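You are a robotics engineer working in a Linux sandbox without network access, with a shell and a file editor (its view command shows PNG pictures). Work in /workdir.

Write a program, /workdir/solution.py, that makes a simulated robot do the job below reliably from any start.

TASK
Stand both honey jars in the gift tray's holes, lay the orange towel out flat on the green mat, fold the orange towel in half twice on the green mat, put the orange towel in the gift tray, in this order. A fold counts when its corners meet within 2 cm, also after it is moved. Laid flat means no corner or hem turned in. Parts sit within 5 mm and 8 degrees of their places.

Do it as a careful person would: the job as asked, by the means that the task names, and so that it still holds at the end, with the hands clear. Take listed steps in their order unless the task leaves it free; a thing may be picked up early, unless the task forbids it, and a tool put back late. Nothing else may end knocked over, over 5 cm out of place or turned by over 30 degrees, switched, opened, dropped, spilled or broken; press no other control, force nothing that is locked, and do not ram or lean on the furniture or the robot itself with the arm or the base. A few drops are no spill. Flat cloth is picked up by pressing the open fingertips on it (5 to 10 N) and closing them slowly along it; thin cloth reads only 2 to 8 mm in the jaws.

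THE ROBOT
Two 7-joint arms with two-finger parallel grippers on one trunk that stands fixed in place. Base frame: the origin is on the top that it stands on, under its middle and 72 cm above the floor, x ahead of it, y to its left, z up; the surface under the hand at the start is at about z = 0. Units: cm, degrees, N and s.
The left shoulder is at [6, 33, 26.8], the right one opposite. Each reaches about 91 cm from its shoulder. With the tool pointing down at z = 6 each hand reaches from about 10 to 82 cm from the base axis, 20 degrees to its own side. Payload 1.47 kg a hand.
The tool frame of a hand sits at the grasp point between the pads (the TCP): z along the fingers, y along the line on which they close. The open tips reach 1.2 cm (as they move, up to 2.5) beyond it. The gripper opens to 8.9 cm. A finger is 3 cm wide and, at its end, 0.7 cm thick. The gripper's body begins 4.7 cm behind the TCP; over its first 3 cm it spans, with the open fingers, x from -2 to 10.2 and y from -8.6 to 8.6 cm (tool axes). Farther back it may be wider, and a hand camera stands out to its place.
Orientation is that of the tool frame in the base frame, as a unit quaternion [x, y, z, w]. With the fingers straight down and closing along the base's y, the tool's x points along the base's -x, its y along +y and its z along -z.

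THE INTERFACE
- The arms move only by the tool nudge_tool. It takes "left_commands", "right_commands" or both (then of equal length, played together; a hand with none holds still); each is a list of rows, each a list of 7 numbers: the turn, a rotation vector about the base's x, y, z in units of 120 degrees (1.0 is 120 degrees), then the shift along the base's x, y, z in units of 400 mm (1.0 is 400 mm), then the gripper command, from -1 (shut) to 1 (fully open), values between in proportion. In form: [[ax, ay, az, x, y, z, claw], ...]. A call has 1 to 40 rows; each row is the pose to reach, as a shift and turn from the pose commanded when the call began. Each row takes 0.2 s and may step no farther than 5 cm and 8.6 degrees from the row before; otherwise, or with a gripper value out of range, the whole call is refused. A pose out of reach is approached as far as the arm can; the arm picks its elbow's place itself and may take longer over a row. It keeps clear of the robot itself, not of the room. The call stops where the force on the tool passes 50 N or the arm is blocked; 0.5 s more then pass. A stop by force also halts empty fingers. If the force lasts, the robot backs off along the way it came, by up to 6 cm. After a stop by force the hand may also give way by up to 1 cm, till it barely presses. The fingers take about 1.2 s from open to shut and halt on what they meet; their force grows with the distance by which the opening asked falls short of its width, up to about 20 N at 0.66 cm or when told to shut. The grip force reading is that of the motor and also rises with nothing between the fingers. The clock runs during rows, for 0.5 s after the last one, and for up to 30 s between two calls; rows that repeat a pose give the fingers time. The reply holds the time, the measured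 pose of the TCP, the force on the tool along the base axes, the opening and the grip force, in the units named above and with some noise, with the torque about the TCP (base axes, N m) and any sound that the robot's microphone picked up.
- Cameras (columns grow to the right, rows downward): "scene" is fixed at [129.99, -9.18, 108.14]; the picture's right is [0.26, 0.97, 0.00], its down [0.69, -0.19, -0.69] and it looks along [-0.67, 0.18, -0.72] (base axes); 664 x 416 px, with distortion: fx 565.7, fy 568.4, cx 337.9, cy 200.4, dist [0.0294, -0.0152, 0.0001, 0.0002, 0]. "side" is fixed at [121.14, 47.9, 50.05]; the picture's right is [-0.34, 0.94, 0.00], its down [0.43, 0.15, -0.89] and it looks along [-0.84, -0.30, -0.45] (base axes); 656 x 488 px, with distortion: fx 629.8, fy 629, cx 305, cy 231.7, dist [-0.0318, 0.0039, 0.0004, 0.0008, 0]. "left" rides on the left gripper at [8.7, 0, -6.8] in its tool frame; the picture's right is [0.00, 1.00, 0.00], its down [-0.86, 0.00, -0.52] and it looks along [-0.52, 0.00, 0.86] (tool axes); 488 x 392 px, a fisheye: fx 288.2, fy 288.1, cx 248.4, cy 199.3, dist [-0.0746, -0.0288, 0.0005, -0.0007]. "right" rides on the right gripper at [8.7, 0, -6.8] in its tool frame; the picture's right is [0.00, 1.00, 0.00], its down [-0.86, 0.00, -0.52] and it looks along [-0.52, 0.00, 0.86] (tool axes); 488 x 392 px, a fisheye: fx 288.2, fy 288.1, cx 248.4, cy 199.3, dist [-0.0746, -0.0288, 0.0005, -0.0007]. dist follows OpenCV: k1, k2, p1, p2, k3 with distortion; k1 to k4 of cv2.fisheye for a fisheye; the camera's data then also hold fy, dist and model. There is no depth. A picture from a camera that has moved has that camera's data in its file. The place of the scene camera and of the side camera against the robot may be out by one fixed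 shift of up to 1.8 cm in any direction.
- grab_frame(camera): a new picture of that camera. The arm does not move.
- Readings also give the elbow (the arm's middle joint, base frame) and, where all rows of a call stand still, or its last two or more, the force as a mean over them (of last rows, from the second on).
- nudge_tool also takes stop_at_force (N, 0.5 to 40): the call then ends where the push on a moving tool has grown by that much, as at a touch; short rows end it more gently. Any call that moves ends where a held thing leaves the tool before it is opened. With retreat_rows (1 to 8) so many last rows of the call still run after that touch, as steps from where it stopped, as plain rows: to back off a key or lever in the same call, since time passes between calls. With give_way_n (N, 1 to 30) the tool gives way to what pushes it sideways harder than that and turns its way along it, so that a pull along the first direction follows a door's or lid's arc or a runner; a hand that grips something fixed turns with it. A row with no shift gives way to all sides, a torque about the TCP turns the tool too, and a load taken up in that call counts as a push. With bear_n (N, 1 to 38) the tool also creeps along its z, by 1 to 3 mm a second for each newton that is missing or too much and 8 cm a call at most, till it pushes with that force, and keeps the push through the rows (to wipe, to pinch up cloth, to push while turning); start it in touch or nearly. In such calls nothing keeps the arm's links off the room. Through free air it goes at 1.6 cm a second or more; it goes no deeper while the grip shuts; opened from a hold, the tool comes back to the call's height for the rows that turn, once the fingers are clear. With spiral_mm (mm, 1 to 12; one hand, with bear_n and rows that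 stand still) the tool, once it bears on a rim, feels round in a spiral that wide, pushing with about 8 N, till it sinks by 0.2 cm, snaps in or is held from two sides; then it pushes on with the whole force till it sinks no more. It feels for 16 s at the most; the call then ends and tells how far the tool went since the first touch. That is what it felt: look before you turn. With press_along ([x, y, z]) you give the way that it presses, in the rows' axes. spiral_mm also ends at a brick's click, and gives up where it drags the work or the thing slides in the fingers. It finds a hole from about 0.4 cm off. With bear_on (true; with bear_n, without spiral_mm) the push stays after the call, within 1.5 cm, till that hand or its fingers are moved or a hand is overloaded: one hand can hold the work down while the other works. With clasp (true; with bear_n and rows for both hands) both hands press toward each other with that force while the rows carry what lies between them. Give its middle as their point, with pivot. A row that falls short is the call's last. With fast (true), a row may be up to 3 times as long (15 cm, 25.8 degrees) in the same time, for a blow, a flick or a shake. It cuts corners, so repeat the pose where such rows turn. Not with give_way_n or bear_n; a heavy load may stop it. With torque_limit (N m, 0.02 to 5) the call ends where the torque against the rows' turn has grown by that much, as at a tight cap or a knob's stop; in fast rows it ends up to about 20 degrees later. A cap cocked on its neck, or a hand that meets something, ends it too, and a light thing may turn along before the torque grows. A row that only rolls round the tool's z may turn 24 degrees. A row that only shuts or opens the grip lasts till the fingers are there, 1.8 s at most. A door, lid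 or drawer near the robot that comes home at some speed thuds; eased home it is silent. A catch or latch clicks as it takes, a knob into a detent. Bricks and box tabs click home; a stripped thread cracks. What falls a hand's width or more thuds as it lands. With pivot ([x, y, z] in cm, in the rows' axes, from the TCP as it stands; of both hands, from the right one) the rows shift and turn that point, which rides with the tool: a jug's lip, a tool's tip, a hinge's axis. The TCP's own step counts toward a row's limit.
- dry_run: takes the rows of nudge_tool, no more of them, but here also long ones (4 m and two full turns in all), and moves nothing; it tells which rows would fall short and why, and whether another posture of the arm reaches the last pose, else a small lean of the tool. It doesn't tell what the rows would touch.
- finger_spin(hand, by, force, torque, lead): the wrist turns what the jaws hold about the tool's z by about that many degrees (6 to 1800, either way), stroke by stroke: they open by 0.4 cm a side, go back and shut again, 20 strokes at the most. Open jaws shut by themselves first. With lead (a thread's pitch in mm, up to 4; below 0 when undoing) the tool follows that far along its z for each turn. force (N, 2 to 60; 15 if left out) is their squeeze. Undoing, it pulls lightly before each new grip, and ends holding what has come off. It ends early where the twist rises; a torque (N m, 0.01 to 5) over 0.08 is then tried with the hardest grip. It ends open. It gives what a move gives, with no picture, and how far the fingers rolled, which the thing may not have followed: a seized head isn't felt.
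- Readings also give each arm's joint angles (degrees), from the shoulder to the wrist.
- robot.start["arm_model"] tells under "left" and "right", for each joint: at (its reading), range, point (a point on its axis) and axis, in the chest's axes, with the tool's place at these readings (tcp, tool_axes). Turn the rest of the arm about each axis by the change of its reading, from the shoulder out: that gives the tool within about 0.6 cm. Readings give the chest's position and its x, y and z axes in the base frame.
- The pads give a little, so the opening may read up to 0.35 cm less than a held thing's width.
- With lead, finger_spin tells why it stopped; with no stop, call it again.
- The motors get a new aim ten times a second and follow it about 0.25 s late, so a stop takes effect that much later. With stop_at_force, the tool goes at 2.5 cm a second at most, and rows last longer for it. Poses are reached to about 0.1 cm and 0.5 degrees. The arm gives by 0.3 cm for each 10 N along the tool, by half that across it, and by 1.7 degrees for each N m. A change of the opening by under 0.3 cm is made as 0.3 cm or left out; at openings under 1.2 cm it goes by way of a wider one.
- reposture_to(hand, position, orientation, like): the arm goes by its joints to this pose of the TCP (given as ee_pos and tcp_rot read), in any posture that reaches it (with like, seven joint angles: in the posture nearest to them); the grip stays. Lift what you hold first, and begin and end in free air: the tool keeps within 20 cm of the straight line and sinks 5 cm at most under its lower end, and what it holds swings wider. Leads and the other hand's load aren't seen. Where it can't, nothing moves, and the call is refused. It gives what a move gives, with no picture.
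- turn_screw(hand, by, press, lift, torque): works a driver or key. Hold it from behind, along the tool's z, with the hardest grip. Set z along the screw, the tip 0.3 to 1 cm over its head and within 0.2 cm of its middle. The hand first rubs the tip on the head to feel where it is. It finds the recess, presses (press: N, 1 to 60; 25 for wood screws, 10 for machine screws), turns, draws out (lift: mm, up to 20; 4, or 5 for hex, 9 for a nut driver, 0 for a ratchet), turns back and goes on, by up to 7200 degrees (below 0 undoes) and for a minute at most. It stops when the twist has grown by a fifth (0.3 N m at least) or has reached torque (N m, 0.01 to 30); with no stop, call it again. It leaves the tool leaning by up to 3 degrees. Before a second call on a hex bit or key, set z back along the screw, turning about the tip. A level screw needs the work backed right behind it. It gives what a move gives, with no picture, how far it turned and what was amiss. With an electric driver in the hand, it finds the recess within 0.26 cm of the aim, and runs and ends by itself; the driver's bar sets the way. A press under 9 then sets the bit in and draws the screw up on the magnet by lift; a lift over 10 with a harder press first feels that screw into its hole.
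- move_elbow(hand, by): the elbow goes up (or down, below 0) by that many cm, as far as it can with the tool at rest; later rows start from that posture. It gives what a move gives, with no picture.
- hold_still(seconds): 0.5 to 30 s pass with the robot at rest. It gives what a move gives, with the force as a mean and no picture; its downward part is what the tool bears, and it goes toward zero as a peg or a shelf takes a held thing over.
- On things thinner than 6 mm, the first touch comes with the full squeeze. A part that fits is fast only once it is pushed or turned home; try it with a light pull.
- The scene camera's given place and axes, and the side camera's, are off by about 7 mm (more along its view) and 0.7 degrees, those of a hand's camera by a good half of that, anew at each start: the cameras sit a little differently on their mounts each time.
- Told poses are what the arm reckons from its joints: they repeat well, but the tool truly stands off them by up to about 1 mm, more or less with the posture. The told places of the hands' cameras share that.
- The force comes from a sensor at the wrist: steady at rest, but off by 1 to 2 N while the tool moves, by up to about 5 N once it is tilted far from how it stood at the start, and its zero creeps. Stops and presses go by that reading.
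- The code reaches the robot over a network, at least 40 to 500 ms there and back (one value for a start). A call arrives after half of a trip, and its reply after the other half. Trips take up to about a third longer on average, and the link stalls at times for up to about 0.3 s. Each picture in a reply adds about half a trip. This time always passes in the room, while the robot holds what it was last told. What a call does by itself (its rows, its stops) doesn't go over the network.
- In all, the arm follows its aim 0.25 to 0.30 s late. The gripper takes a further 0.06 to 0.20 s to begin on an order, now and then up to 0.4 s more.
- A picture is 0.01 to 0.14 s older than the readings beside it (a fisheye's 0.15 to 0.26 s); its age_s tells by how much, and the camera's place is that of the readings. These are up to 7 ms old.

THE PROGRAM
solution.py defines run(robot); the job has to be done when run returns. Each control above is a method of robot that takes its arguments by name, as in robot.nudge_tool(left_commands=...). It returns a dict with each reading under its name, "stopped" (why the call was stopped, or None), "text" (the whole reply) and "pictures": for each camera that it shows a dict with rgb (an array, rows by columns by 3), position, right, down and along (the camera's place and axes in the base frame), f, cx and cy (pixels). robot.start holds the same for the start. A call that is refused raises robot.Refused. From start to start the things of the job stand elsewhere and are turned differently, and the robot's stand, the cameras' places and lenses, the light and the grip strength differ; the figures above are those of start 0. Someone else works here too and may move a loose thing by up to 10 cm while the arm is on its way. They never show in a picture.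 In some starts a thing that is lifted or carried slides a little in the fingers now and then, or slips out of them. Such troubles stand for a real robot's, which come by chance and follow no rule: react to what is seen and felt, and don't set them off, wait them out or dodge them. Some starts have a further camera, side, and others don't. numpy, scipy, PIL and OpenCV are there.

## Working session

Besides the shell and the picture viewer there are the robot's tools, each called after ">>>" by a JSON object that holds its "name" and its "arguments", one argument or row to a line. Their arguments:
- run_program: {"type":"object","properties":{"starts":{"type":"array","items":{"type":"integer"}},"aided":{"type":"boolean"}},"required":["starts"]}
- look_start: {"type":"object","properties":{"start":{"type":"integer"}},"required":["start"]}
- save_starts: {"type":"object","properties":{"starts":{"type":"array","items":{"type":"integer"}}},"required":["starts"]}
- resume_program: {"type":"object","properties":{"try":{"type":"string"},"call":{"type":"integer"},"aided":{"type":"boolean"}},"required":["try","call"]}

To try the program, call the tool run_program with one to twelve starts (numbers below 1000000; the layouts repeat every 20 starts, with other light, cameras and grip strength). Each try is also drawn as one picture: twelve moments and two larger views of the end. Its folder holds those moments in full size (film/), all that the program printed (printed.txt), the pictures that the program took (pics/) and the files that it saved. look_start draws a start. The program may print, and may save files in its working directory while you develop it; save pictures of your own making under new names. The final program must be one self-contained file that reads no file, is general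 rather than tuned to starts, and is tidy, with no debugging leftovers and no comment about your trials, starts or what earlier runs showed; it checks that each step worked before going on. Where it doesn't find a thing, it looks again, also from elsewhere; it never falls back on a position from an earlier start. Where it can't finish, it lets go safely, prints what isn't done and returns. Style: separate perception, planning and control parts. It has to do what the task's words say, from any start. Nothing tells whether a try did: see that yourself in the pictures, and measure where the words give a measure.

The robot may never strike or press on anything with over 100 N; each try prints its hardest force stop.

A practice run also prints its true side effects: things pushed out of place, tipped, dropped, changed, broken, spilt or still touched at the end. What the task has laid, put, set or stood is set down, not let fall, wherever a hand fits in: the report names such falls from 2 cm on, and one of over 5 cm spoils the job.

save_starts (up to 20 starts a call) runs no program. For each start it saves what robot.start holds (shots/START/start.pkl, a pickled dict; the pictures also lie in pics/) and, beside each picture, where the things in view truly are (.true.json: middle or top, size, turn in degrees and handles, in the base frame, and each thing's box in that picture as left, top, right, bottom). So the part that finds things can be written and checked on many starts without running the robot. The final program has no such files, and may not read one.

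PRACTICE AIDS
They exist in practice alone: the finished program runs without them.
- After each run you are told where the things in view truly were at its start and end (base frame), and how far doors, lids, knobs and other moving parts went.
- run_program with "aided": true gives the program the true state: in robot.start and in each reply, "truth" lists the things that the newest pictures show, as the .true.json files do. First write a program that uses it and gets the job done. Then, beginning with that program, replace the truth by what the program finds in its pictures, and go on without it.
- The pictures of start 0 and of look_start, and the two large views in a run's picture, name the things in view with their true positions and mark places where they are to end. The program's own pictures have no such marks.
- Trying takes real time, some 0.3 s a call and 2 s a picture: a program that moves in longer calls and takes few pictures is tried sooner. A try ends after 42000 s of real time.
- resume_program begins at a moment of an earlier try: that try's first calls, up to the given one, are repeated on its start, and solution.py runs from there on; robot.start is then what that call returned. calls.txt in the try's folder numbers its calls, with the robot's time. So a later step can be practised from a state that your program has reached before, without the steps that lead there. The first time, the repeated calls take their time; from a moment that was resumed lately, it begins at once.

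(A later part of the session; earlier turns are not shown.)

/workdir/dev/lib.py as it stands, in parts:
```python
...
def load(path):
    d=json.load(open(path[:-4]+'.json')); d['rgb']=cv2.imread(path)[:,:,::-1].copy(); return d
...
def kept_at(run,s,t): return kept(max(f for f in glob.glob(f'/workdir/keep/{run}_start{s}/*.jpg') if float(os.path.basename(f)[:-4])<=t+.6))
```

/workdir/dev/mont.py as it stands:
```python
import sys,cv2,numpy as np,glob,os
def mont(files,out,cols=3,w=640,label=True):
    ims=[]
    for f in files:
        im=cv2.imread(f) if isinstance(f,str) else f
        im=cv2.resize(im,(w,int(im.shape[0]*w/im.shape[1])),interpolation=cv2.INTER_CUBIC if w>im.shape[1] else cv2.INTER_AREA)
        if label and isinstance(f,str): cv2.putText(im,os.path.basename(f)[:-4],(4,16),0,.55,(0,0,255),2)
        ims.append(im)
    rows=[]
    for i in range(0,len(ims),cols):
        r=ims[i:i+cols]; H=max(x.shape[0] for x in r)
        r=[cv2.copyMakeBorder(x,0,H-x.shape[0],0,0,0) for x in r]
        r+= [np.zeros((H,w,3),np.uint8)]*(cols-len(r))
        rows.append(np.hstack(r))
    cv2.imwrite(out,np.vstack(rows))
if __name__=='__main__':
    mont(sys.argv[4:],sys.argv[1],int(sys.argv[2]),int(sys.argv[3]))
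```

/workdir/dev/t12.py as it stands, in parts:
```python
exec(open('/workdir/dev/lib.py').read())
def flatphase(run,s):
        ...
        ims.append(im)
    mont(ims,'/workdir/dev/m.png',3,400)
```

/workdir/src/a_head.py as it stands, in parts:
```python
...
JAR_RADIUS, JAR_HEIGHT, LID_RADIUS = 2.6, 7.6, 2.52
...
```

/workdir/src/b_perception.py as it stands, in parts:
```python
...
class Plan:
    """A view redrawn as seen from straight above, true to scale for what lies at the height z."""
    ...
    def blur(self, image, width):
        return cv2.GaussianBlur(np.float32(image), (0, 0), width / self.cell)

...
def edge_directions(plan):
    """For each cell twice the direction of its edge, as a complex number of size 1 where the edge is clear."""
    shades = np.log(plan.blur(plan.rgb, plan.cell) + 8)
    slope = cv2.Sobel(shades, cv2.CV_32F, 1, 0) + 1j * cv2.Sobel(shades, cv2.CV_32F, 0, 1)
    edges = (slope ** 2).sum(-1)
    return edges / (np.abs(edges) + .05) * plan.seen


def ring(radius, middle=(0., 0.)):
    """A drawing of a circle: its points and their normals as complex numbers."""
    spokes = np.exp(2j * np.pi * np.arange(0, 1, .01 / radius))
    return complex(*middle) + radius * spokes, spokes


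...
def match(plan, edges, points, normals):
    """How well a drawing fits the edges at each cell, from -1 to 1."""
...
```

>>> {"name": "run_program", "arguments": {
  "starts": [100,101,102,103,104,107,109,111,113,116,117,119],
  "aided": true
}}

```text
start 100: the program ran to its end; ended at 560 s after 213 calls; force stops 1, the hardest at 54 N; side effects: none; picture: runs/100_start100/film.png
truly, at the start (base frame, cm): little honey jar middle [42.1, 20.3, 3.8], turned 66.0 degrees; little honey jar middle [42.7, 30.6, 3.8], turned 115.0 degrees; orange towel middle [49.5, -22.0, 2.1], its own corners [[38.7, -31.2, 0.6], [40.2, -22.8, 0.1], [61.4, -16.7, 0.7], [45.2, -26.2, 5.6]], 20% lying open; green mat top [40.0, 10.5, 0.0], turned 90.0 degrees; gift tray top [47.5, 48.0, 0.5], turned 90.0 degrees; gift tray middle [44.0, 48.0, 1.8], turned 90.0 degrees
truly, at the end (base frame, cm): little honey jar middle [29.9, 40.8, 4.3], turned 104.0 degrees; little honey jar middle [29.9, 54.7, 4.3], turned -154.0 degrees; orange towel middle [46.2, -0.8, 0.5], its own corners [[53.5, -11.0, 1.3], [53.5, -10.9, 0.6], [53.5, -11.2, 0.3], [50.3, -10.6, 0.6]], 26% lying open; green mat top [40.0, 10.5, 0.0], turned 90.0 degrees; gift tray top [47.5, 48.0, 0.5], turned 90.0 degrees
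Not done, because dev limit: lay the towel flat, fold it twice and put it in the tray

start 101: the program ran to its end; ended at 962 s after 365 calls; force stops 0; side effects: gift honey1 is still touched; picture: runs/100_start101/film.png
truly, at the start (base frame, cm): little honey jar middle [32.7, 19.0, 3.8], turned 65.0 degrees; little honey jar middle [39.1, 28.3, 3.8], turned 114.0 degrees; orange towel middle [44.5, -22.0, 2.1], its own corners [[33.7, -31.2, 0.6], [35.2, -22.8, 0.1], [56.4, -16.7, 0.7], [40.2, -26.2, 5.6]], 20% lying open; green mat top [35.0, 10.5, 0.0], turned 90.0 degrees; gift tray top [42.5, 48.0, 0.5], turned 90.0 degrees; gift tray middle [39.0, 48.0, 1.8], turned 90.0 degrees
truly, at the end (base frame, cm): little honey jar middle [22.2, 56.8, 4.3], turned 13.0 degrees; little honey jar middle [7.6, -0.4, 2.6], turned 0.0 degrees; orange towel middle [44.5, -22.0, 2.1], its own corners [[33.7, -31.2, 0.6], [35.2, -22.8, 0.1], [56.4, -16.7, 0.7], [40.2, -26.2, 5.6]], 20% lying open; green mat top [35.0, 10.5, 0.0], turned 90.0 degrees; gift tray top [39.7, 49.8, 0.5], turned 89.0 degrees; gift tray middle [36.2, 49.9, 1.8], turned 89.0 degrees
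Not done, because a jar does not stand in its hole: stand both jars in the holes; lay the towel flat, fold it twice and put it in the tray

start 102: the program ran to its end; ended at 546 s after 217 calls; force stops 0; side effects: none; picture: runs/100_start102/film.png
truly, at the start (base frame, cm): little honey jar middle [45.1, 14.2, 3.8], turned 58.0 degrees; little honey jar middle [41.0, 26.5, 3.8], turned 93.0 degrees; orange towel middle [49.5, -27.0, 2.1], its own corners [[38.7, -36.2, 0.6], [40.2, -27.8, 0.1], [61.4, -21.7, 0.7], [45.2, -31.2, 5.6]], 20% lying open; green mat top [40.0, 5.5, 0.0], turned 90.0 degrees; gift tray top [47.5, 43.0, 0.5], turned 90.0 degrees; gift tray middle [44.0, 43.0, 1.8], turned 90.0 degrees
truly, at the end (base frame, cm): little honey jar middle [29.8, 36.0, 4.3], turned 89.0 degrees; little honey jar middle [29.8, 50.1, 4.3], turned 138.0 degrees; orange towel middle [46.0, -0.4, 0.4], its own corners [[53.6, -9.9, 0.1], [49.9, -12.5, 0.1], [52.9, -10.8, 2.2], [53.8, -10.6, 0.1]], 28% lying open; green mat top [40.0, 5.5, 0.0], turned 90.0 degrees; gift tray top [47.5, 43.0, 0.5], turned 90.0 degrees; gift tray middle [44.0, 43.0, 1.8], turned 90.0 degrees
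Not done, because dev limit: lay the towel flat, fold it twice and put it in the tray

start 103: the program ran to its end; ended at 442 s after 170 calls; force stops 0; side effects: none; picture: runs/100_start103/film.png
truly, at the start (base frame, cm): little honey jar middle [41.7, 14.4, 3.8], turned 93.0 degrees; little honey jar middle [40.9, 25.3, 3.8], turned 125.0 degrees; orange towel middle [49.5, -27.0, 2.1], its own corners [[38.7, -36.2, 0.6], [40.3, -27.8, 0.1], [61.4, -21.7, 0.7], [45.3, -31.1, 5.6]], 20% lying open; green mat top [40.0, 5.5, 0.0], turned 90.0 degrees; gift tray top [47.4, 43.0, 0.5], turned 90.0 degrees; gift tray middle [44.0, 43.0, 1.8], turned 90.0 degrees
truly, at the end (base frame, cm): little honey jar middle [29.9, 35.8, 4.3], turned 127.0 degrees; little honey jar middle [30.0, 49.9, 4.3], turned -155.0 degrees; orange towel middle [43.5, 0.1, 0.4], its own corners [[55.9, -13.4, 1.1], [54.0, 15.4, 0.1], [54.2, 13.7, 0.2], [51.4, -15.9, 0.8]], 51% lying open; green mat top [40.0, 5.5, 0.0], turned 90.0 degrees; gift tray top [47.5, 43.0, 0.5], turned 90.0 degrees; gift tray middle [44.0, 43.0, 1.8], turned 90.0 degrees
Not done, because dev limit: lay the towel flat, fold it twice and put it in the tray

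start 104: the program ran to its end; ended at 677 s after 270 calls; force stops 0; side effects: none; picture: runs/100_start104/film.png
truly, at the start (base frame, cm): little honey jar middle [43.5, 16.2, 3.8], turned 70.0 degrees; little honey jar middle [38.8, 24.8, 3.8], turned 79.0 degrees; orange towel middle [49.5, -27.0, 2.1], its own corners [[38.7, -36.2, 0.6], [40.2, -27.8, 0.1], [61.4, -21.7, 0.7], [45.2, -31.2, 5.6]], 20% lying open; green mat top [40.0, 5.5, 0.0], turned 90.0 degrees; gift tray top [47.5, 43.0, 0.5], turned 90.0 degrees; gift tray middle [44.0, 43.0, 1.8], turned 90.0 degrees
truly, at the end (base frame, cm): little honey jar middle [29.9, 35.9, 4.3], turned 101.0 degrees; little honey jar middle [30.0, 49.9, 4.3], turned 127.0 degrees; orange towel middle [45.3, -1.0, 0.3], its own corners [[57.5, -13.4, 0.5], [54.9, 13.0, 0.1], [54.5, 14.9, 0.4], [55.3, -15.0, 1.0]], 49% lying open; green mat top [40.0, 5.5, 0.0], turned 90.0 degrees; gift tray top [47.5, 43.0, 0.5], turned 90.0 degrees; gift tray middle [44.0, 43.0, 1.8], turned 90.0 degrees
Not done, because dev limit: lay the towel flat, fold it twice and put it in the tray

start 107: the program ran to its end; ended at 530 s after 206 calls; force stops 0; side effects: none; picture: runs/100_start107/film.png
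truly, at the start (base frame, cm): little honey jar middle [20.7, 20.6, 3.8], turned 114.0 degrees; little honey jar middle [23.7, 31.7, 3.8], turned 69.0 degrees; orange towel middle [29.5, -17.0, 2.1], its own corners [[18.7, -26.2, 0.6], [20.3, -17.8, 0.1], [41.4, -11.7, 0.7], [25.2, -21.2, 5.6]], 20% lying open; green mat top [20.0, 15.5, 0.0], turned 90.0 degrees; gift tray top [27.5, 53.0, 0.5], turned 90.0 degrees; gift tray middle [24.0, 53.0, 1.8], turned 90.0 degrees
truly, at the end (base frame, cm): little honey jar middle [36.2, -3.1, 11.4], turned 102.0 degrees; little honey jar middle [35.5, -2.3, 3.8], turned -76.0 degrees; orange towel middle [29.5, -17.0, 2.1], its own corners [[18.7, -26.2, 0.7], [20.3, -17.8, 0.1], [41.4, -11.6, 0.7], [25.3, -21.2, 5.6]], 19% lying open; green mat top [20.0, 15.5, 0.0], turned 90.0 degrees; gift tray top [27.5, 52.7, 0.5], turned 91.0 degrees; gift tray middle [24.1, 52.6, 1.8], turned 91.0 degrees
Not done, because a jar does not stand in its hole: stand both jars in the holes; lay the towel flat, fold it twice and put it in the tray

start 109: the program ran to its end; ended at 702 s after 280 calls; force stops 0; side effects: none; picture: runs/100_start109/film.png
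truly, at the start (base frame, cm): little honey jar middle [31.9, 21.9, 3.8], turned 71.0 degrees; little honey jar middle [35.3, 31.6, 3.8], turned 54.0 degrees; orange towel middle [39.5, -17.0, 2.1], its own corners [[28.7, -26.2, 0.6], [30.3, -17.8, 0.1], [51.4, -11.7, 0.7], [35.2, -21.2, 5.6]], 20% lying open; green mat top [30.0, 15.5, 0.0], turned 90.0 degrees; gift tray top [37.5, 53.0, 0.5], turned 90.0 degrees; gift tray middle [34.0, 53.0, 1.8], turned 90.0 degrees
truly, at the end (base frame, cm): little honey jar middle [19.7, 46.1, 4.3], turned 137.0 degrees; little honey jar middle [19.8, 60.0, 4.3], turned 63.0 degrees; orange towel middle [39.2, 7.5, 0.2], its own corners [[47.7, -9.5, 0.1], [49.5, 22.0, 1.3], [49.4, 24.4, 1.2], [50.5, -6.2, 1.9]], 53% lying open; green mat top [30.0, 15.5, 0.0], turned 90.0 degrees; gift tray top [37.5, 53.0, 0.5], turned 90.0 degrees; gift tray middle [34.0, 53.0, 1.8], turned 90.0 degrees
Not done, because dev limit: lay the towel flat, fold it twice and put it in the tray

start 111: the program ran to its end; ended at 477 s after 199 calls; force stops 0; side effects: none; picture: runs/100_start111/film.png
truly, at the start (base frame, cm): little honey jar middle [34.2, 24.0, 3.8], turned 64.0 degrees; little honey jar middle [38.9, 32.5, 3.8], turned 115.0 degrees; orange towel middle [44.5, -17.0, 2.1], its own corners [[33.7, -26.2, 0.6], [35.3, -17.8, 0.1], [56.4, -11.7, 0.7], [40.2, -21.2, 5.6]], 20% lying open; green mat top [35.0, 15.5, 0.0], turned 90.0 degrees; gift tray top [42.5, 53.0, 0.5], turned 90.0 degrees; gift tray middle [39.0, 53.0, 1.8], turned 90.0 degrees
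truly, at the end (base frame, cm): little honey jar middle [24.8, 45.7, 4.3], turned 115.0 degrees; little honey jar middle [25.0, 59.7, 4.3], turned 142.0 degrees; orange towel middle [39.2, 14.6, 0.1], its own corners [[55.7, -6.7, 0.1], [24.3, -7.7, 0.3], [22.7, 35.1, 0.7], [53.8, 36.7, 0.1]], 98% lying open; green mat top [35.0, 15.5, 0.0], turned 90.0 degrees; gift tray top [42.5, 53.0, 0.5], turned 90.0 degrees; gift tray middle [39.0, 53.0, 1.8], turned 90.0 degrees
Not done, because dev limit: lay the towel flat, fold it twice and put it in the tray

start 113: the program ran to its end; ended at 421 s after 165 calls; force stops 1, the hardest at 52 N; side effects: none; picture: runs/100_start113/film.png
truly, at the start (base frame, cm): little honey jar middle [33.6, 19.1, 3.8], turned 96.0 degrees; little honey jar middle [36.3, 29.7, 3.8], turned 122.0 degrees; orange towel middle [44.5, -22.0, 2.1], its own corners [[33.7, -31.2, 0.6], [35.2, -22.8, 0.1], [56.4, -16.7, 0.7], [40.2, -26.2, 5.6]], 20% lying open; green mat top [35.0, 10.5, 0.0], turned 90.0 degrees; gift tray top [42.5, 48.0, 0.5], turned 90.0 degrees; gift tray middle [39.0, 48.0, 1.8], turned 90.0 degrees
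truly, at the end (base frame, cm): little honey jar middle [25.0, 41.0, 4.3], turned 146.0 degrees; little honey jar middle [24.9, 55.0, 4.3], turned 147.0 degrees; orange towel middle [46.3, -0.4, 0.4], its own corners [[53.4, -10.4, 0.1], [52.6, -10.6, 1.0], [54.1, -10.6, 0.5], [54.0, -11.0, 0.4]], 26% lying open; green mat top [35.0, 10.5, 0.0], turned 90.0 degrees; gift tray top [42.5, 48.0, 0.5], turned 90.0 degrees; gift tray middle [39.0, 48.0, 1.8], turned 90.0 degrees
Not done, because dev limit: lay the towel flat, fold it twice and put it in the tray

start 116: the program ran to its end; ended at 492 s after 193 calls; force stops 2, the hardest at 55 N; side effects: none; picture: runs/100_start116/film.png
truly, at the start (base frame, cm): little honey jar middle [20.8, 20.2, 3.8], turned 124.0 degrees; little honey jar middle [23.8, 37.1, 3.8], turned 96.0 degrees; orange towel middle [29.5, -17.0, 2.1], its own corners [[18.7, -26.2, 0.6], [20.3, -17.8, 0.1], [41.4, -11.7, 0.7], [25.2, -21.2, 5.6]], 20% lying open; green mat top [20.0, 15.5, 0.0], turned 90.0 degrees; gift tray top [27.5, 53.0, 0.5], turned 90.0 degrees; gift tray middle [24.0, 53.0, 1.8], turned 90.0 degrees
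truly, at the end (base frame, cm): little honey jar middle [9.9, 60.0, 4.3], turned -114.0 degrees; little honey jar middle [9.7, 45.8, 4.3], turned -180.0 degrees; orange towel middle [21.1, 9.4, 2.0], its own corners [[13.1, 22.0, 1.8], [30.1, 0.5, 0.3], [24.2, 0.0, 0.1], [20.2, 1.0, 0.1]], 21% lying open; green mat top [20.0, 15.5, 0.0], turned 90.0 degrees; gift tray top [27.5, 53.0, 0.5], turned 90.0 degrees; gift tray middle [24.0, 53.0, 1.8], turned 90.0 degrees
Not done, because dev limit: lay the towel flat, fold it twice and put it in the tray

start 117: the program ran to its end; ended at 941 s after 330 calls; force stops 0; side effects: none; picture: runs/100_start117/film.png
truly, at the start (base frame, cm): little honey jar middle [18.4, 22.1, 3.8], turned 60.0 degrees; little honey jar middle [24.8, 31.5, 3.8], turned 77.0 degrees; orange towel middle [29.5, -17.0, 2.1], its own corners [[18.7, -26.2, 0.6], [20.3, -17.8, 0.1], [41.4, -11.7, 0.7], [25.3, -21.1, 5.6]], 20% lying open; green mat top [20.0, 15.5, 0.0], turned 90.0 degrees; gift tray top [27.4, 53.0, 0.5], turned 90.0 degrees; gift tray middle [24.0, 53.0, 1.8], turned 90.0 degrees
truly, at the end (base frame, cm): little honey jar middle [9.8, 59.9, 4.3], turned -177.0 degrees; little honey jar middle [9.6, 46.1, 4.3], turned 156.0 degrees; orange towel middle [32.8, 6.4, 0.6], its own corners [[47.0, 9.0, -1.6], [46.5, 9.0, -0.8], [37.6, -7.0, 1.2], [35.8, -7.6, 1.1]], 34% lying open; green mat top [20.0, 15.5, 0.0], turned 90.0 degrees; gift tray top [27.4, 53.0, 0.5], turned 90.0 degrees; gift tray middle [24.0, 53.0, 1.8], turned 90.0 degrees
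Not done, because dev limit: lay the towel flat, fold it twice and put it in the tray

start 119: the program ran to its end; ended at 439 s after 181 calls; force stops 2, the hardest at 91 N; side effects: none; picture: runs/100_start119/film.png
truly, at the start (base frame, cm): little honey jar middle [30.3, 20.6, 3.8], turned 126.0 degrees; little honey jar middle [28.6, 34.8, 3.8], turned 96.0 degrees; orange towel middle [39.5, -17.0, 2.1], its own corners [[28.7, -26.2, 0.6], [30.3, -17.8, 0.1], [51.4, -11.7, 0.7], [35.2, -21.2, 5.6]], 20% lying open; green mat top [30.0, 15.5, 0.0], turned 90.0 degrees; gift tray top [37.5, 53.0, 0.5], turned 90.0 degrees; gift tray middle [34.0, 53.0, 1.8], turned 90.0 degrees
truly, at the end (base frame, cm): little honey jar middle [20.0, 59.9, 4.3], turned -144.0 degrees; little honey jar middle [20.1, 46.0, 4.3], turned 134.0 degrees; orange towel middle [41.3, 2.9, 0.4], its own corners [[48.4, -7.3, 0.1], [47.6, -7.7, 0.7], [48.7, -7.4, 0.8], [48.6, -7.7, 0.3]], 26% lying open; green mat top [30.0, 15.5, 0.0], turned 90.0 degrees; gift tray top [37.5, 53.0, 0.5], turned 90.0 degrees; gift tray middle [34.0, 53.0, 1.8], turned 90.0 degrees
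Not done, because dev limit: lay the towel flat, fold it twice and put it in the tray
```

```bash
cd /workdir; python3 dev/s.py 100 | sed -E 's/(stop\(stop: fell short\)@[0-9]+ )+/SHORT /g' | cut -c1-1000
```

```text
100: w62 t0 w20 tr t0 w31 !!stretch:the fingers are empty@197 keep 
    t3 w35 tr t1 w31 tr t0 w23 S45 t0 w31/27 S34 [31.5x42.5 f1.2 o0.86@373] stop(arm was blocked)@392 [31.2x43.1 f0.9 o0.98@398] iron [31.2x43.1 f0.9 o0.98@417] iron [31.2x43.1 f0.9 o0.98@434] SPREAD w27/31 Rr [21.4x32.0 f0.4 F1=0.9,2.3@482] w27/39 <13.1,12.5> <12.6,12.4> Rl [16.1x21.7 f1.0 F2=3.3@529] SHORT stop(from after the)@535 Rr SHORT !!press_open:fell short@554 SHORT stop(the other arm))@559 !!free_hands:than a row can@559 END@559 3.3 z0
101: !!seat_jar:go into the hole@89 Rl !!right_jar:thing left the tool@228 Rl !!right_jar:thing left the tool@297 Rl Rl Rl !!right_jar:lies on its side@595 Rl RIGHT_JAR !!right_jar:thing left the tool@731 Rl Rl RIGHT_JAR Rl !!fill_hole:stand in its hole@955 END@962 26.9 z0
102: w65 t3 w27 tr t0 w46 S37 keep t1 w46 tr t2 w27 S39 t1 w34/27 S37 [20.9x42.6 f1.5 o0.86@322] [31.6x43.2 f1.2 o0.98@345] iron iron iron [31.4x43.0 f1.0 o0.97@387] SPREAD w27/27 Rl Rr [21.6x32.0 f0.8 F1=1.3,2.3@440] w23/27 <13.8,13.8> <14.2,13.9> UNEVEN@460 [21.5x28.3 f0.9 F1=2.5,1.3@470] <13.9,14.1> <14.1,14.7> [21.6x31.1 f0.7 F1=2.2,1.2@482] <15.7,16.3> <14.9,15.7> [21.7x31.7 f0.4 F1=2.2,1.2@495] <15.7,16.> <15.6,16.4> w42/42 <12.8,13.1> <12.4,12.2> Rl [16.4x22.6 f0.8 F2=4.5@539] !!fold:fold do not meet@539 END@545 4.5 z0
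103: w80 t0 w24 tr t1 w36 S47 t0 w24/28 S38 [31.5x43.0 f0.8 o0.89@259] [31.8x43.4 f0.4 o1.00@284] iron [31.6x43.2 f0.8 o0.98@302] iron [31.6x43.3 f0.8 o0.98@320] SPREAD w32/28 Rl Rr [22.1x31.9 f1.0 F1=1.6,4.3@378] w36/124 <12.9,12.3> <11.9,13.5> UNEVEN@398 [22.7x26.5 f1.8 F1=1.5,5.2@409] <13.3,13.4> <14.2,13.> [22.4x30.1 f2.4 F1=1.6,5.2@422] <16.1,16.> <15.,14.> [22.6x31.6 f2.0 F1=1.7,5.2@435] <16.2,15.8> <16.7,15.5> !!smooth_middle:is out of shape@435 END@441 31.4 z0
104: w76 t0 w28 tr t0 w104 S47 t0 w24/32 S35 [31.5x42.1 f0.5 o0.89@261] [31.9x43.4 f5.1 o0.94@286] iron iron [31.7x43.5 f0.9 o0.99@318] iron [31.7x43.6 f0.7 o0.99@336] SPREAD w28/24 Rl Rr [21.8x32.4 f0.5 F1=1.1,2.1@392] w24/24 <15.6,13.5> <14.5,16.6> UNEVEN@413 [22.2x29.4 f1.7 F1=3.0,2.0@424] <13.8,14.3> <15.3,16.3> [21.9x32.0 f0.8 F1=2.8,2.1@438] <16.,16.2> <15.7,16.5> w24/44 <14.6,13.6> <12.7,13.1> UNEVEN@458 [22.0x26.1 f1.1 F1=3.3,2.2@470] <13.5,12.9> <13.3,12.8> [21.9x31.2 f0.9 F1=3.1,2.1@484] <15.9,14.9> <16.4,15.9> [22.0x31.9 f0.9 F1=3.2,2.1@498] <16.6,15.5> <16.4,15.9> w24/36 <14.9,13.6> <12.5,13.6> UNEVEN@518 [22.0x25.8 f1.0 F1=2.9,2.1@531] <13.7,12.7> <12.9,12.9> [21.9x31.1 f0.9 F1=2.7,2.0@545] <15.7,14.8> <16.2,16.1> [21.9x31.9 f0.9 F1=2.6,2.0@558] <16.6,15.5> <16.3,16.1> w24/40 <14.4,13.2> <12.5,13.2> UNEVEN@575 [21.9x25.9 f1.0 F1=2.3,1.9@588] <13.5,12.7> <14.,12.1> [21.9x30.9 f1.1 F1=2.1,1.8@602] <15.5,14.3> <17.1,15.1> [21.9x31.6 f0.9 F1=2.0,1.8@615] <16.1,15.2> <17.1,15.1
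107: !!take_jar:something beside the jar@65 RIGHT_JAR stop(from two sides)@130 Rl Rl RIGHT_JAR Rl SHORT !!right_jar:fell short@444 RIGHT_JAR RIGHT_JAR !!fill_hole:stand in its hole@526 END@530 27.0 z0
109: !!move_jar:thing left the tool@66 RIGHT_JAR RIGHT_JAR w65 t7 w29 tr t0 w40 S40 t0 w29/32 S34 [31.5x39.4 f0.7 o0.75@359] [31.5x39.9 f1.1 o0.90@382] !!spread:does not lie flat@382 keep 
    t0 w29 t3 w36 tr t3 w29 S45 t0 w20/29 S38 [31.5x41.8 f0.9 o0.84@555] stop(arm was blocked)@572 [31.3x42.9 f0.6 o0.98@577] iron iron iron [31.3x43.0 f0.7 o0.98@622] iron iron [31.2x42.9 f0.4 o0.98@651] SPREAD w29/29 Rr [22.1x32.6 f1.1 F1=2.4,4.7@696] !!fold:fold do not meet@696 END@702 34.0 z0
111: w133 t0 w27 tr t0 w20 S47 t0 w27/31 S35 [22.0x41.1 f0.6 o0.76@241] [30.9x42.1 f0.6 o0.98@264] Rr iron [30.0x40.8 f0.6 o0.93@289] !!spread:does not lie flat@289 keep 
    t1 w31 t1 w31 S43 t0 w37/31 S35 [31.5x41.5 f0.8 o0.88@409] [30.9x42.2 f2.7 o0.98@431] iron iron iron [30.6x42.5 f0.5 o0.98@471] !!spread:does not lie flat@471 END@476 53.3 z0
113: w65 t0 w20 tr t1 w27 S47 t0 w20/24 S36 [31.5x42.5 f0.6 o0.88@248] [31.7x43.2 f0.6 o0.99@271] iron [31.4x43.2 f0.4 o0.99@289] SPREAD w27/27 Rr [21.6x31.9 f0.3 F1=1.1,0.8@337] w27/48 <12.7,12.5> <12.8,12.> Rl [16.2x21.8 f1.2 F2=1.6@385] SHORT Rr SHORT !!press_open:fell short@410 SHORT stop(from after the)@416 END@420 1.6 z0
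116: !!take_jar:not in the fingers@68 RIGHT_JAR w60 t0 w28 tr t0 w23 S47 t2 w23/32 S41 [31.5x43.0 f1.6 o0.39@322] !!spread:did not open out@322 keep 
    t3 w23 tr t0 w32 S40 t0 w32/32 S34 [22.3x36.9 f1.4 o0.51@453] !!spread:did not open out@453 SHORT stop(from after the)@465 stop(from after the)@467 Rl Rr END@492 27.4 z0
117: w65 t2 w31 tr t0 w24 S46 t0 w31/31 S32 [18.8x39.4 f1.0 o0.70@294] [31.5x39.9 f1.0 o0.91@320] !!spread:does not lie flat@320 Rl keep 
    t1 w24 t5 w31 S39 Rl keep t1 w31 tr t2 w31 S45 t0 w31/29 S33 [31.5x42.7 f1.2 o0.78@551] [31.1x43.3 f2.7 o0.98@577] iron iron [31.4x43.4 f0.4 o0.98@612] iron [31.2x43.5 f0.4 o0.98@633] SPREAD w31/31 Rl Rr [21.8x32.0 f0.4 F1=1.2,0.3@687] w29/24 <14.,14.3> <13.8,14.3> UNEVEN@709 [22.0x28.3 f0.7 F1=1.0,0.9@722] <15.1,13.9> <13.9,14.4> [21.9x30.9 f0.8 F1=0.9,0.7@737] <15.5,14.9> <15.6,16.3> [22.0x31.5 f0.5 F1=1.0,0.7@753] <15.9,15.6> <15.6,16.4> w41/29 <13.6,12.4> <15.1,14.5> UNEVEN@774 [22.0x27.5 f1.0 F1=1.5,2.0@787] <14.2,12.4> <15.,14.2> [21.9x30.4 f0.6 F1=1.4,2.0@803] <16.,14.5> <15.6,15.4> [21.9x30.8 f0.6 F1=1.5,2.0@817] <16.4,14.8> <15.7,15.5> w41/29 <11.5,11.3> <13.5,12.9> UNEVEN@839 [22.0x24.5 f1.0 F1=1.7,2.5@852] <11.9,11.8> <13.2,12.7> [21.9x29.8 f1.0 F1=1.6,2.1@868] <16.,15.4> <14.8,13.9> [22.0x30.8 f0.6 F1=1.3,2.0@883] <16.,15.5> <15.7,15.> w41/36 <13.4,12.6> <12.5,13.> Rl Rr [16.8x25.6 f3.8 F2=20.2@933] !!fold:fold do not meet@933 END@940 20.2 z-2
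119: stop(from two sides)@69 w69 t0 w28 tr t0 w28 S47 t0 w28/36 S34 [25.4x40.7 f3.0 o0.90@247] [31.3x42.9 f0.8 o1.00@270] iron [31.3x43.0 f0.6 o1.00@288] SPREAD w24/28 Rl Rr [21.4x31.6 f0.4 F1=0.5,0.7@336] w28/60 <13.,12.2> <12.5,12.> Rl [16.1x21.5 f1.0 F2=1.1@384] SHORT stop(from after the)@390 Rr SHORT !!press_open:fell short@409 SHORT stop(from after the)@414 Rl Rr END@439 1.1 z0
```

```bash
cd /workdir && for s in 101 107; do echo == $s; sed -E 's/ C\[\[.*//; s/ r\[[^]]*\] w[0-9.]*//' runs/100_start$s/log.txt | cut -c1-200 | head -48; done
```

```text
== 101
   0.0   reposture right [  30   -4    0  117    0   67 -150]
   3.6   reposture left [  79  -51  -45  129  -33   92 -134]
  35.4  survey 
  35.4  brink 24.42055438718453
  41.0  locate_tray 
  48.4    loose_jars [38.7 28.4] [32.7 19.2]
  58.0    take_jar  l[39.1,28.3,6.2] w5.20
  65.2    seat_jar  l[24.8,54.8,6.7] w5.20
  67.6    let_go  l[24.8,54.8,12.8] w6.72
  67.6   move_jar 
  73.2    loose_jars [32.7 19.2]
  84.2    take_jar  l[32.7,18.9,6.3] w5.20
  89.4    !! seat_jar the jar did not go into the hole l[24.5,54.8,12.0] w5.16
 100.2    let_go  l[32.6,19.0,12.3] w7.32
 102.2    let_go  l[32.7,18.9,18.4] w7.32
 105.2   free_hands  l[30.9,51.2,27.9] w8.88
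 107.5   locate_tray 
 120.2    lying [21.3 58.5  4.7] [-0.4  0.5  0.8] [([21.4, 58.9, 4.8], 39)]
 128.9    take_jar  l[21.0,59.1,6.6] w5.16
 147.0    let_go  l[40.2,2.2,12.2] w7.28
 168.1    lying [39.4  1.6  4.4] [-0.1 -0.  -1. ] [([39.7, 1.5, 3.8], 0)]
 180.0    take_jar  l[39.7,1.4,6.1] w5.16
 191.9    let_go  l[40.3,2.3,11.2] w7.16
 200.5    reposture left [-155   51  137  136  -32   86   -3]
 218.6    lying [38.9  0.   2.3] [0.7 0.7 0.1] [([38.8, -0.3, 2.6], 90)]
 227.1    take_jar  l[39.3,0.5,3.4] w5.16
 228.5       stop: stopped in row 5 (left hand): the held thing left the tool; the commanded pose is now the measured one l[39.4,0.7,8.0] w0.16 goal [ 40.3   2.3   9.   48.1 -46.7 -52.1   0. ] [ 37  1
 228.5   !! right_jar stopped in row 5 (left hand): the held thing left the tool; the commanded pose is now the measured one l[39.4,0.7,8.0] w0.16
 232.1    let_go  l[39.4,0.7,14.1] w6.96
 236.1    reposture left [  5 -41 -31 138 -20  79 -15]
 237.2   free_hands  l[31.0,51.1,28.0] w8.88
 244.4    loose_jars [32.6 19.3]
 254.8    take_jar  l[32.6,19.0,6.3] w5.16
 262.1    seat_jar  l[22.1,57.4,7.0] w5.12
 264.6    let_go  l[22.1,57.3,13.0] w6.68
 264.6   move_jar 
 287.4      lying [37.7  0.2  2.4] [0.6 0.8 0. ] [([37.7, 0.0, 2.6], 90)]
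 295.9      take_jar  l[38.2,0.7,3.4] w5.12
 297.2         stop: stopped in row 5 (left hand): the held thing left the tool; the commanded pose is now the measured one l[38.2,0.8,8.1] w3.60 goal [ 40.3   2.3   9.   48.1 -46.7 -52.1   0. ] [ 28 
 297.2     !! right_jar stopped in row 5 (left hand): the held thing left the tool; the commanded pose is now the measured one l[38.2,0.8,8.1] w3.60
 302.0    let_go  l[38.2,0.8,14.0] w6.99
 306.0    reposture left [ -2 -38 -26 138 -17  78 -19]
 307.0   free_hands  l[31.0,51.1,28.1] w8.88
 309.2   locate_tray 
 321.9    lying [21.8 58.   4. ] [ 0.  -0.2  1. ] [([22.1, 57.4, 4.3], 0)]
 333.3    take_jar  l[22.0,57.8,6.3] w5.16
 345.5    let_go  l[40.1,2.3,12.5] w7.44
 363.6    lying [38.6  3.6  4.4] [-0.  0. -1.] [([38.6, 3.5, 3.8], 0)]
== 107
   0.0   reposture right [  43   20    4   88   -2   72 -132]
   3.3   reposture left [-61 -24  23 119   9  83 139]
  40.0  survey 
  40.0  brink 23.964201115472584
  45.7  locate_tray 
  57.4    loose_jars [23.8 31.3] [20.9 20.9]
  65.5    !! take_jar the fingers met something beside the jar l[23.6,31.2,10.0] w7.00
  69.3    let_go  l[23.6,31.2,15.9] w7.00
  72.4   free_hands  l[30.9,51.2,28.0] w8.88
  74.7   locate_tray 
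  86.8    lying  []
  86.8   right_jar 
  97.9   free_hands  l[31.0,51.1,28.0] w8.88
 108.0    loose_jars [26.7 26.2] [20.9 20.9]
 119.1    take_jar  l[26.7,26.0,6.3] w5.21
 130.2        stop: stopped in row 3 (left hand): it sank and bears again, or is held from two sides; the commanded pose is now th l[9.9,45.3,6.8] w5.21 goal [  9.8  45.2   8.9 252.6  -7.9 -25.    0. 
 130.2    seat_jar  l[9.9,45.3,6.8] w5.21
 132.8    let_go  l[9.9,45.3,12.8] w6.72
 132.8   move_jar 
 141.2   free_hands  l[31.1,51.1,28.0] w8.88
 143.4   locate_tray 
 155.6    lying [10.8 45.3  4.8] [-0.1  0.3  0.9] [([9.9, 45.6, 4.3], 0)]
 167.1    take_jar  l[11.0,46.5,7.8] w5.33
 179.4    let_go  l[35.6,-2.3,14.1] w7.44
 199.0    lying [36.4 -5.3  4.8] [-0.   0.5  0.8] [([36.2, -3.9, 3.9], 2)]
 209.0    take_jar  l[36.4,-4.6,6.8] w5.16
 224.4    let_go  l[35.6,-2.2,12.5] w7.40
 231.6    reposture left [-155   51  137  136  -32   87   -3]
 250.9    lying [37.2 -1.1  2.6] [0.8 0.6 0.2] [([37.2, -1.1, 2.6], 90)]
 260.4    take_jar  l[37.8,-0.7,3.7] w5.24
 276.9    let_go  l[35.5,-2.2,10.7] w7.28
 286.4    reposture left [-152   53  136  136  -34   88   -1]
 305.9    lying [35.3 -2.5  3.7] [0. 0. 1.] [([35.5, -2.3, 3.8], 0)]
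 305.9   right_jar [35.3 -2.5]
 314.1    reposture left [ 12 -44 -36 138 -24  81 -11]
 315.4   free_hands  l[31.0,51.2,28.0] w8.88
 325.4    loose_jars [20.8 20.9]
 337.1    take_jar  l[20.2,20.8,6.3] w5.12
 346.6    seat_jar  l[10.2,44.7,6.8] w5.12
 349.2    let_go  l[10.2,44.7,12.8] w6.67
 349.2   move_jar 
 357.6   free_hands  l[31.0,51.1,28.1] w8.88
 359.9   locate_tray 
 372.0    lying [10.7 44.4  4. ] [0.  0.4 0.9] [([10.3, 45.3, 4.3], 0)]
 382.7        stop: stopped in row 6 (left hand): the held thing left the tool; the commanded pose is now the measured one l[11.0,47.4,11.0] w3.52 goal [ 11.3  48.6   9.  263.4  -5.5 -16.2   3.5] [-57
 384.0    stroke  l[11.0,47.4,17.0] w3.48
 398.3    lying [11.2 44.8  4.3] [-0.2  0.3  0.9] [([10.2, 45.5, 4.3], 0)]
 408.6    stroke  l[8.7,47.9,16.0] w3.52
```

```bash
cd /workdir && cat dev/lib.py; ls keep/100_start101 | head -20 | tr '\n' ' '; ls keep/100_start107 | grep jpg | head -20 | tr '\n' ' '; du -sh keep; ls keep | wc -l
```

```text
import glob,json,sys,os,time
for f in ('a_head','b_perception','c_planning','d_control'):
    if os.path.exists(f'/workdir/src/{f}.py'): exec(open(f'/workdir/src/{f}.py').read())
sys.path.insert(0,'/workdir/dev')
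from mont import mont
def load(path):
    d=json.load(open(path[:-4]+'.json')); d['rgb']=cv2.imread(path)[:,:,::-1].copy(); return d
def truth(s):
    T=[]
    for f in glob.glob(f'/workdir/shots/{s%20}/pics/*.true.json'): T+=json.load(open(f))['things']
    g=lambda n,k:[np.array(x) for x in {tuple(t[k][:2]) for t in T if n in t['name'] and k in t}]
    return dict(mat=g('mat','top')[0],jars=g('jar','centre'),tray=g('tray','centre')[0],heap=g('towel','centre')[0])
def show(plan): 
    im=np.uint8(np.clip(plan.rgb,0,255))[:,:,::-1].copy(); im[~plan.seen]//=3; return im
def px(plan,xy): return tuple(np.round((np.array(xy)-plan.first)/plan.cell).astype(int).tolist())
np.set_printoptions(precision=2,suppress=True,linewidth=200)

import pickle
def kept(n):
    n=n[:-4] if n[-4:] in('.jpg','.pkl') else n
    d=pickle.load(open(n+'.pkl','rb')); d['cam']['rgb']=cv2.imread(n+'.jpg')[:,:,::-1].copy()
    d['view']=View(d['cam'],d['mounts'][d['hand']]); d['mat']=Rectangle(**d['mat']); d['tray']=d['tray'] and Rectangle(**d['tray'])
    d['C']=next((np.array(t['own_corners']) for t in d['truth'] if 'towel' in t['name']),None); return d
def kept_at(run,s,t): return kept(max(f for f in glob.glob(f'/workdir/keep/{run}_start{s}/*.jpg') if float(os.path.basename(f)[:-4])<=t+.6))
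0041.0.jpg 0041.0.pkl 0045.1.jpg 0045.1.pkl 0048.4.jpg 0048.4.pkl 0051.2.jpg 0051.2.pkl 0069.8.jpg 0069.8.pkl 0073.2.jpg 0073.2.pkl 0076.8.jpg 0076.8.pkl 0107.5.jpg 0107.5.pkl 0111.5.jpg 0111.5.pkl 0115.8.jpg 0115.8.pkl 0045.7.jpg 0051.9.jpg 0057.4.jpg 0061.2.jpg 0074.7.jpg 0077.8.jpg 0082.3.jpg 0086.8.jpg 0102.4.jpg 0108.0.jpg 0111.9.jpg 0135.0.jpg 0143.4.jpg 0146.6.jpg 0151.1.jpg 0155.6.jpg 0190.0.jpg 0194.5.jpg 0199.0.jpg 0241.9.jpg 146M	keep
77
```

```bash
cd /workdir && cat > dev/t13.py <<'EOF'
exec(open('/workdir/dev/lib.py').read())
ims=[]
for s,t in ((101,51.2),(101,69.8),(101,168.1),(101,321.9),(107,111.9),(107,135),(107,155.6),(107,199)):
    d=kept_at('100',s,t); ims.append(d['cam']['rgb'][:,:,::-1].copy())
    for j in d['truth']:
        if 'jar' in j['name']:
            c=np.array(j['centre']); p=Plan(d['view'],c[:2],5.,c[2]+3.8,.1); sc=match(p,edge_directions(p),*ring(LID_RADIUS))
            m=p.xy[np.unravel_index(sc.argmax(),sc.shape)]
            r,g,b=p.blur(p.rgb,.15)[np.linalg.norm(p.xy-m,axis=-1)<.8*LID_RADIUS].T+1
            print(s,t,c,m,'score %.2f g/b %.2f r/g %.2f sd %.3f'%(sc.max(),np.mean(g/b),np.mean(r/g),np.std(r/g)),r.mean().round())
mont(ims,'/workdir/dev/m.png',4,420)
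EOF
python3 dev/t13.py
```

```text
101 51.2 [32.7 19.   3.8] [33.  19.2] score 0.45 g/b 4.12 r/g 1.20 sd 0.015 108.0
101 51.2 [39.1 28.3  3.8] [39.  28.3] score 0.81 g/b 2.98 r/g 1.22 sd 0.031 155.0
101 69.8 [32.7 19.   3.8] [27.7 14. ] score 0.00 g/b 2.08 r/g 1.42 sd 0.233 45.0
101 69.8 [24.8 54.8  4.3] [25.  55.1] score 0.57 g/b 2.81 r/g 1.23 sd 0.043 169.0
101 168.1 [32.6 19.   3.8] [32.3 18.4] score 0.93 g/b 1.87 r/g 1.17 sd 0.036 213.0
101 168.1 [39.7  1.5  3.8] [39.6  1.5] score 0.88 g/b 3.07 r/g 1.22 sd 0.008 134.0
101 321.9 [22.1 57.4  4.3] [21.3 57. ] score 0.68 g/b 1.43 r/g 1.12 sd 0.055 240.0
101 321.9 [37.3 -0.8  2.6] [32.3 -5.8] score 0.00 g/b 2.71 r/g 1.26 sd 0.070 21.0
107 111.9 [20.7 20.6  3.8] [20.7 20.6] score 0.78 g/b 4.14 r/g 1.09 sd 0.033 133.0
107 111.9 [26.8 26.2  3.8] [26.7 25.9] score 0.64 g/b 3.73 r/g 1.23 sd 0.034 165.0
107 135 [20.7 20.6  3.8] [19.1 24.8] score 0.02 g/b 3.71 r/g 1.19 sd 0.123 138.0
107 135 [ 9.9 45.6  4.3] [10.2 45.5] score 0.50 g/b 3.89 r/g 1.28 sd 0.018 167.0
107 155.6 [20.7 20.6  3.8] [15.7 15.6] score 0.00 g/b 1.08 r/g 1.00 sd 0.002 255.0
107 155.6 [ 9.9 45.6  4.3] [10.2 46.4] score 0.47 g/b 4.57 r/g 1.28 sd 0.011 154.0
107 199 [20.7 20.6  3.8] [21.6 19. ] score 0.40 g/b 2.22 r/g 1.21 sd 0.030 232.0
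107 199 [36.2 -3.9  3.9] [36.4 -4.1] score 0.67 g/b 3.39 r/g 1.28 sd 0.033 185.0
```

View /workdir/dev/m.png

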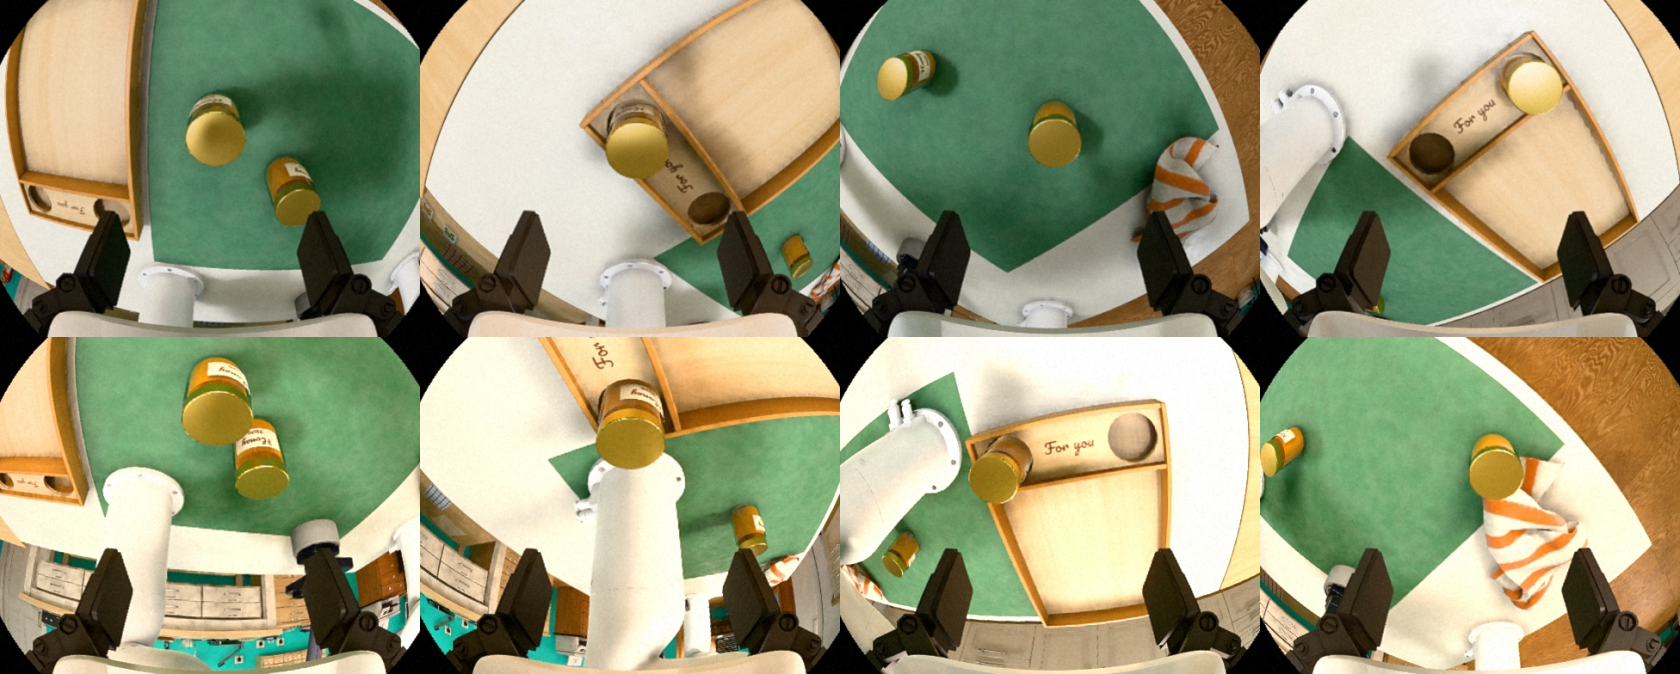

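```bash
cd /workdir && cat > dev/t14.py <<'EOF'
exec(open('/workdir/dev/lib.py').read())
import collections
fs=sorted(glob.glob('keep/0[67]*/*.jpg')+glob.glob('keep/100*/*.jpg')); print(len(fs))
out=[]; seen=set()
for f in fs:
    d=pickle.load(open(f[:-4]+'.pkl','rb')); o=np.array(d['cam']['position'])
    J=[j for j in d['truth'] if 'jar' in j['name']]
    T=[t for t in d['truth'] if 'towel' in t['name']]
    if d['hand']=='left' and d['tray'] and (not T or (T[0]['lies_open']<.22 and T[0]['centre'][1]<d['mat']['middle'][1]-28)): out.append((f,o[2],[(j['centre'],j['tilt']) for j in J]))
    if J and len(seen)<1: print(J[0]); seen.add(1)
pickle.dump(out,open('dev/jarpics.pkl','wb')); print(len(out),collections.Counter(f[5:8] for f,_,_ in out),collections.Counter(t//10*10 for _,_,J in out for c,t in J))
EOF
python3 dev/t14.py; ls dev/t*.py; grep -l fit_jar dev/t*.py
```

```text
1528
{'name': 'little honey jar', 'centre': [45.1, 14.2, 3.8], 'size': [5.2, 5.2, 7.6], 'yaw': 58.0, 'tilt': 0, 'foot_top_z': [0.0, 7.6]}
936 Counter({'100': 221, '072': 169, '070': 165, '069': 121, '073': 94, '071': 88, '068': 78}) Counter({0: 1357, 90: 341, 60: 63, 50: 61, 40: 25, 180: 20, 30: 4, 70: 1})
dev/t1.py
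dev/t10.py
dev/t11.py
dev/t12.py
dev/t13.py
dev/t14.py
dev/t2.py
dev/t3.py
dev/t4.py
dev/t5.py
dev/t6.py
dev/t7.py
dev/t8.py
dev/t9.py
dev/trace.py
dev/t10.py
dev/trace.py
```

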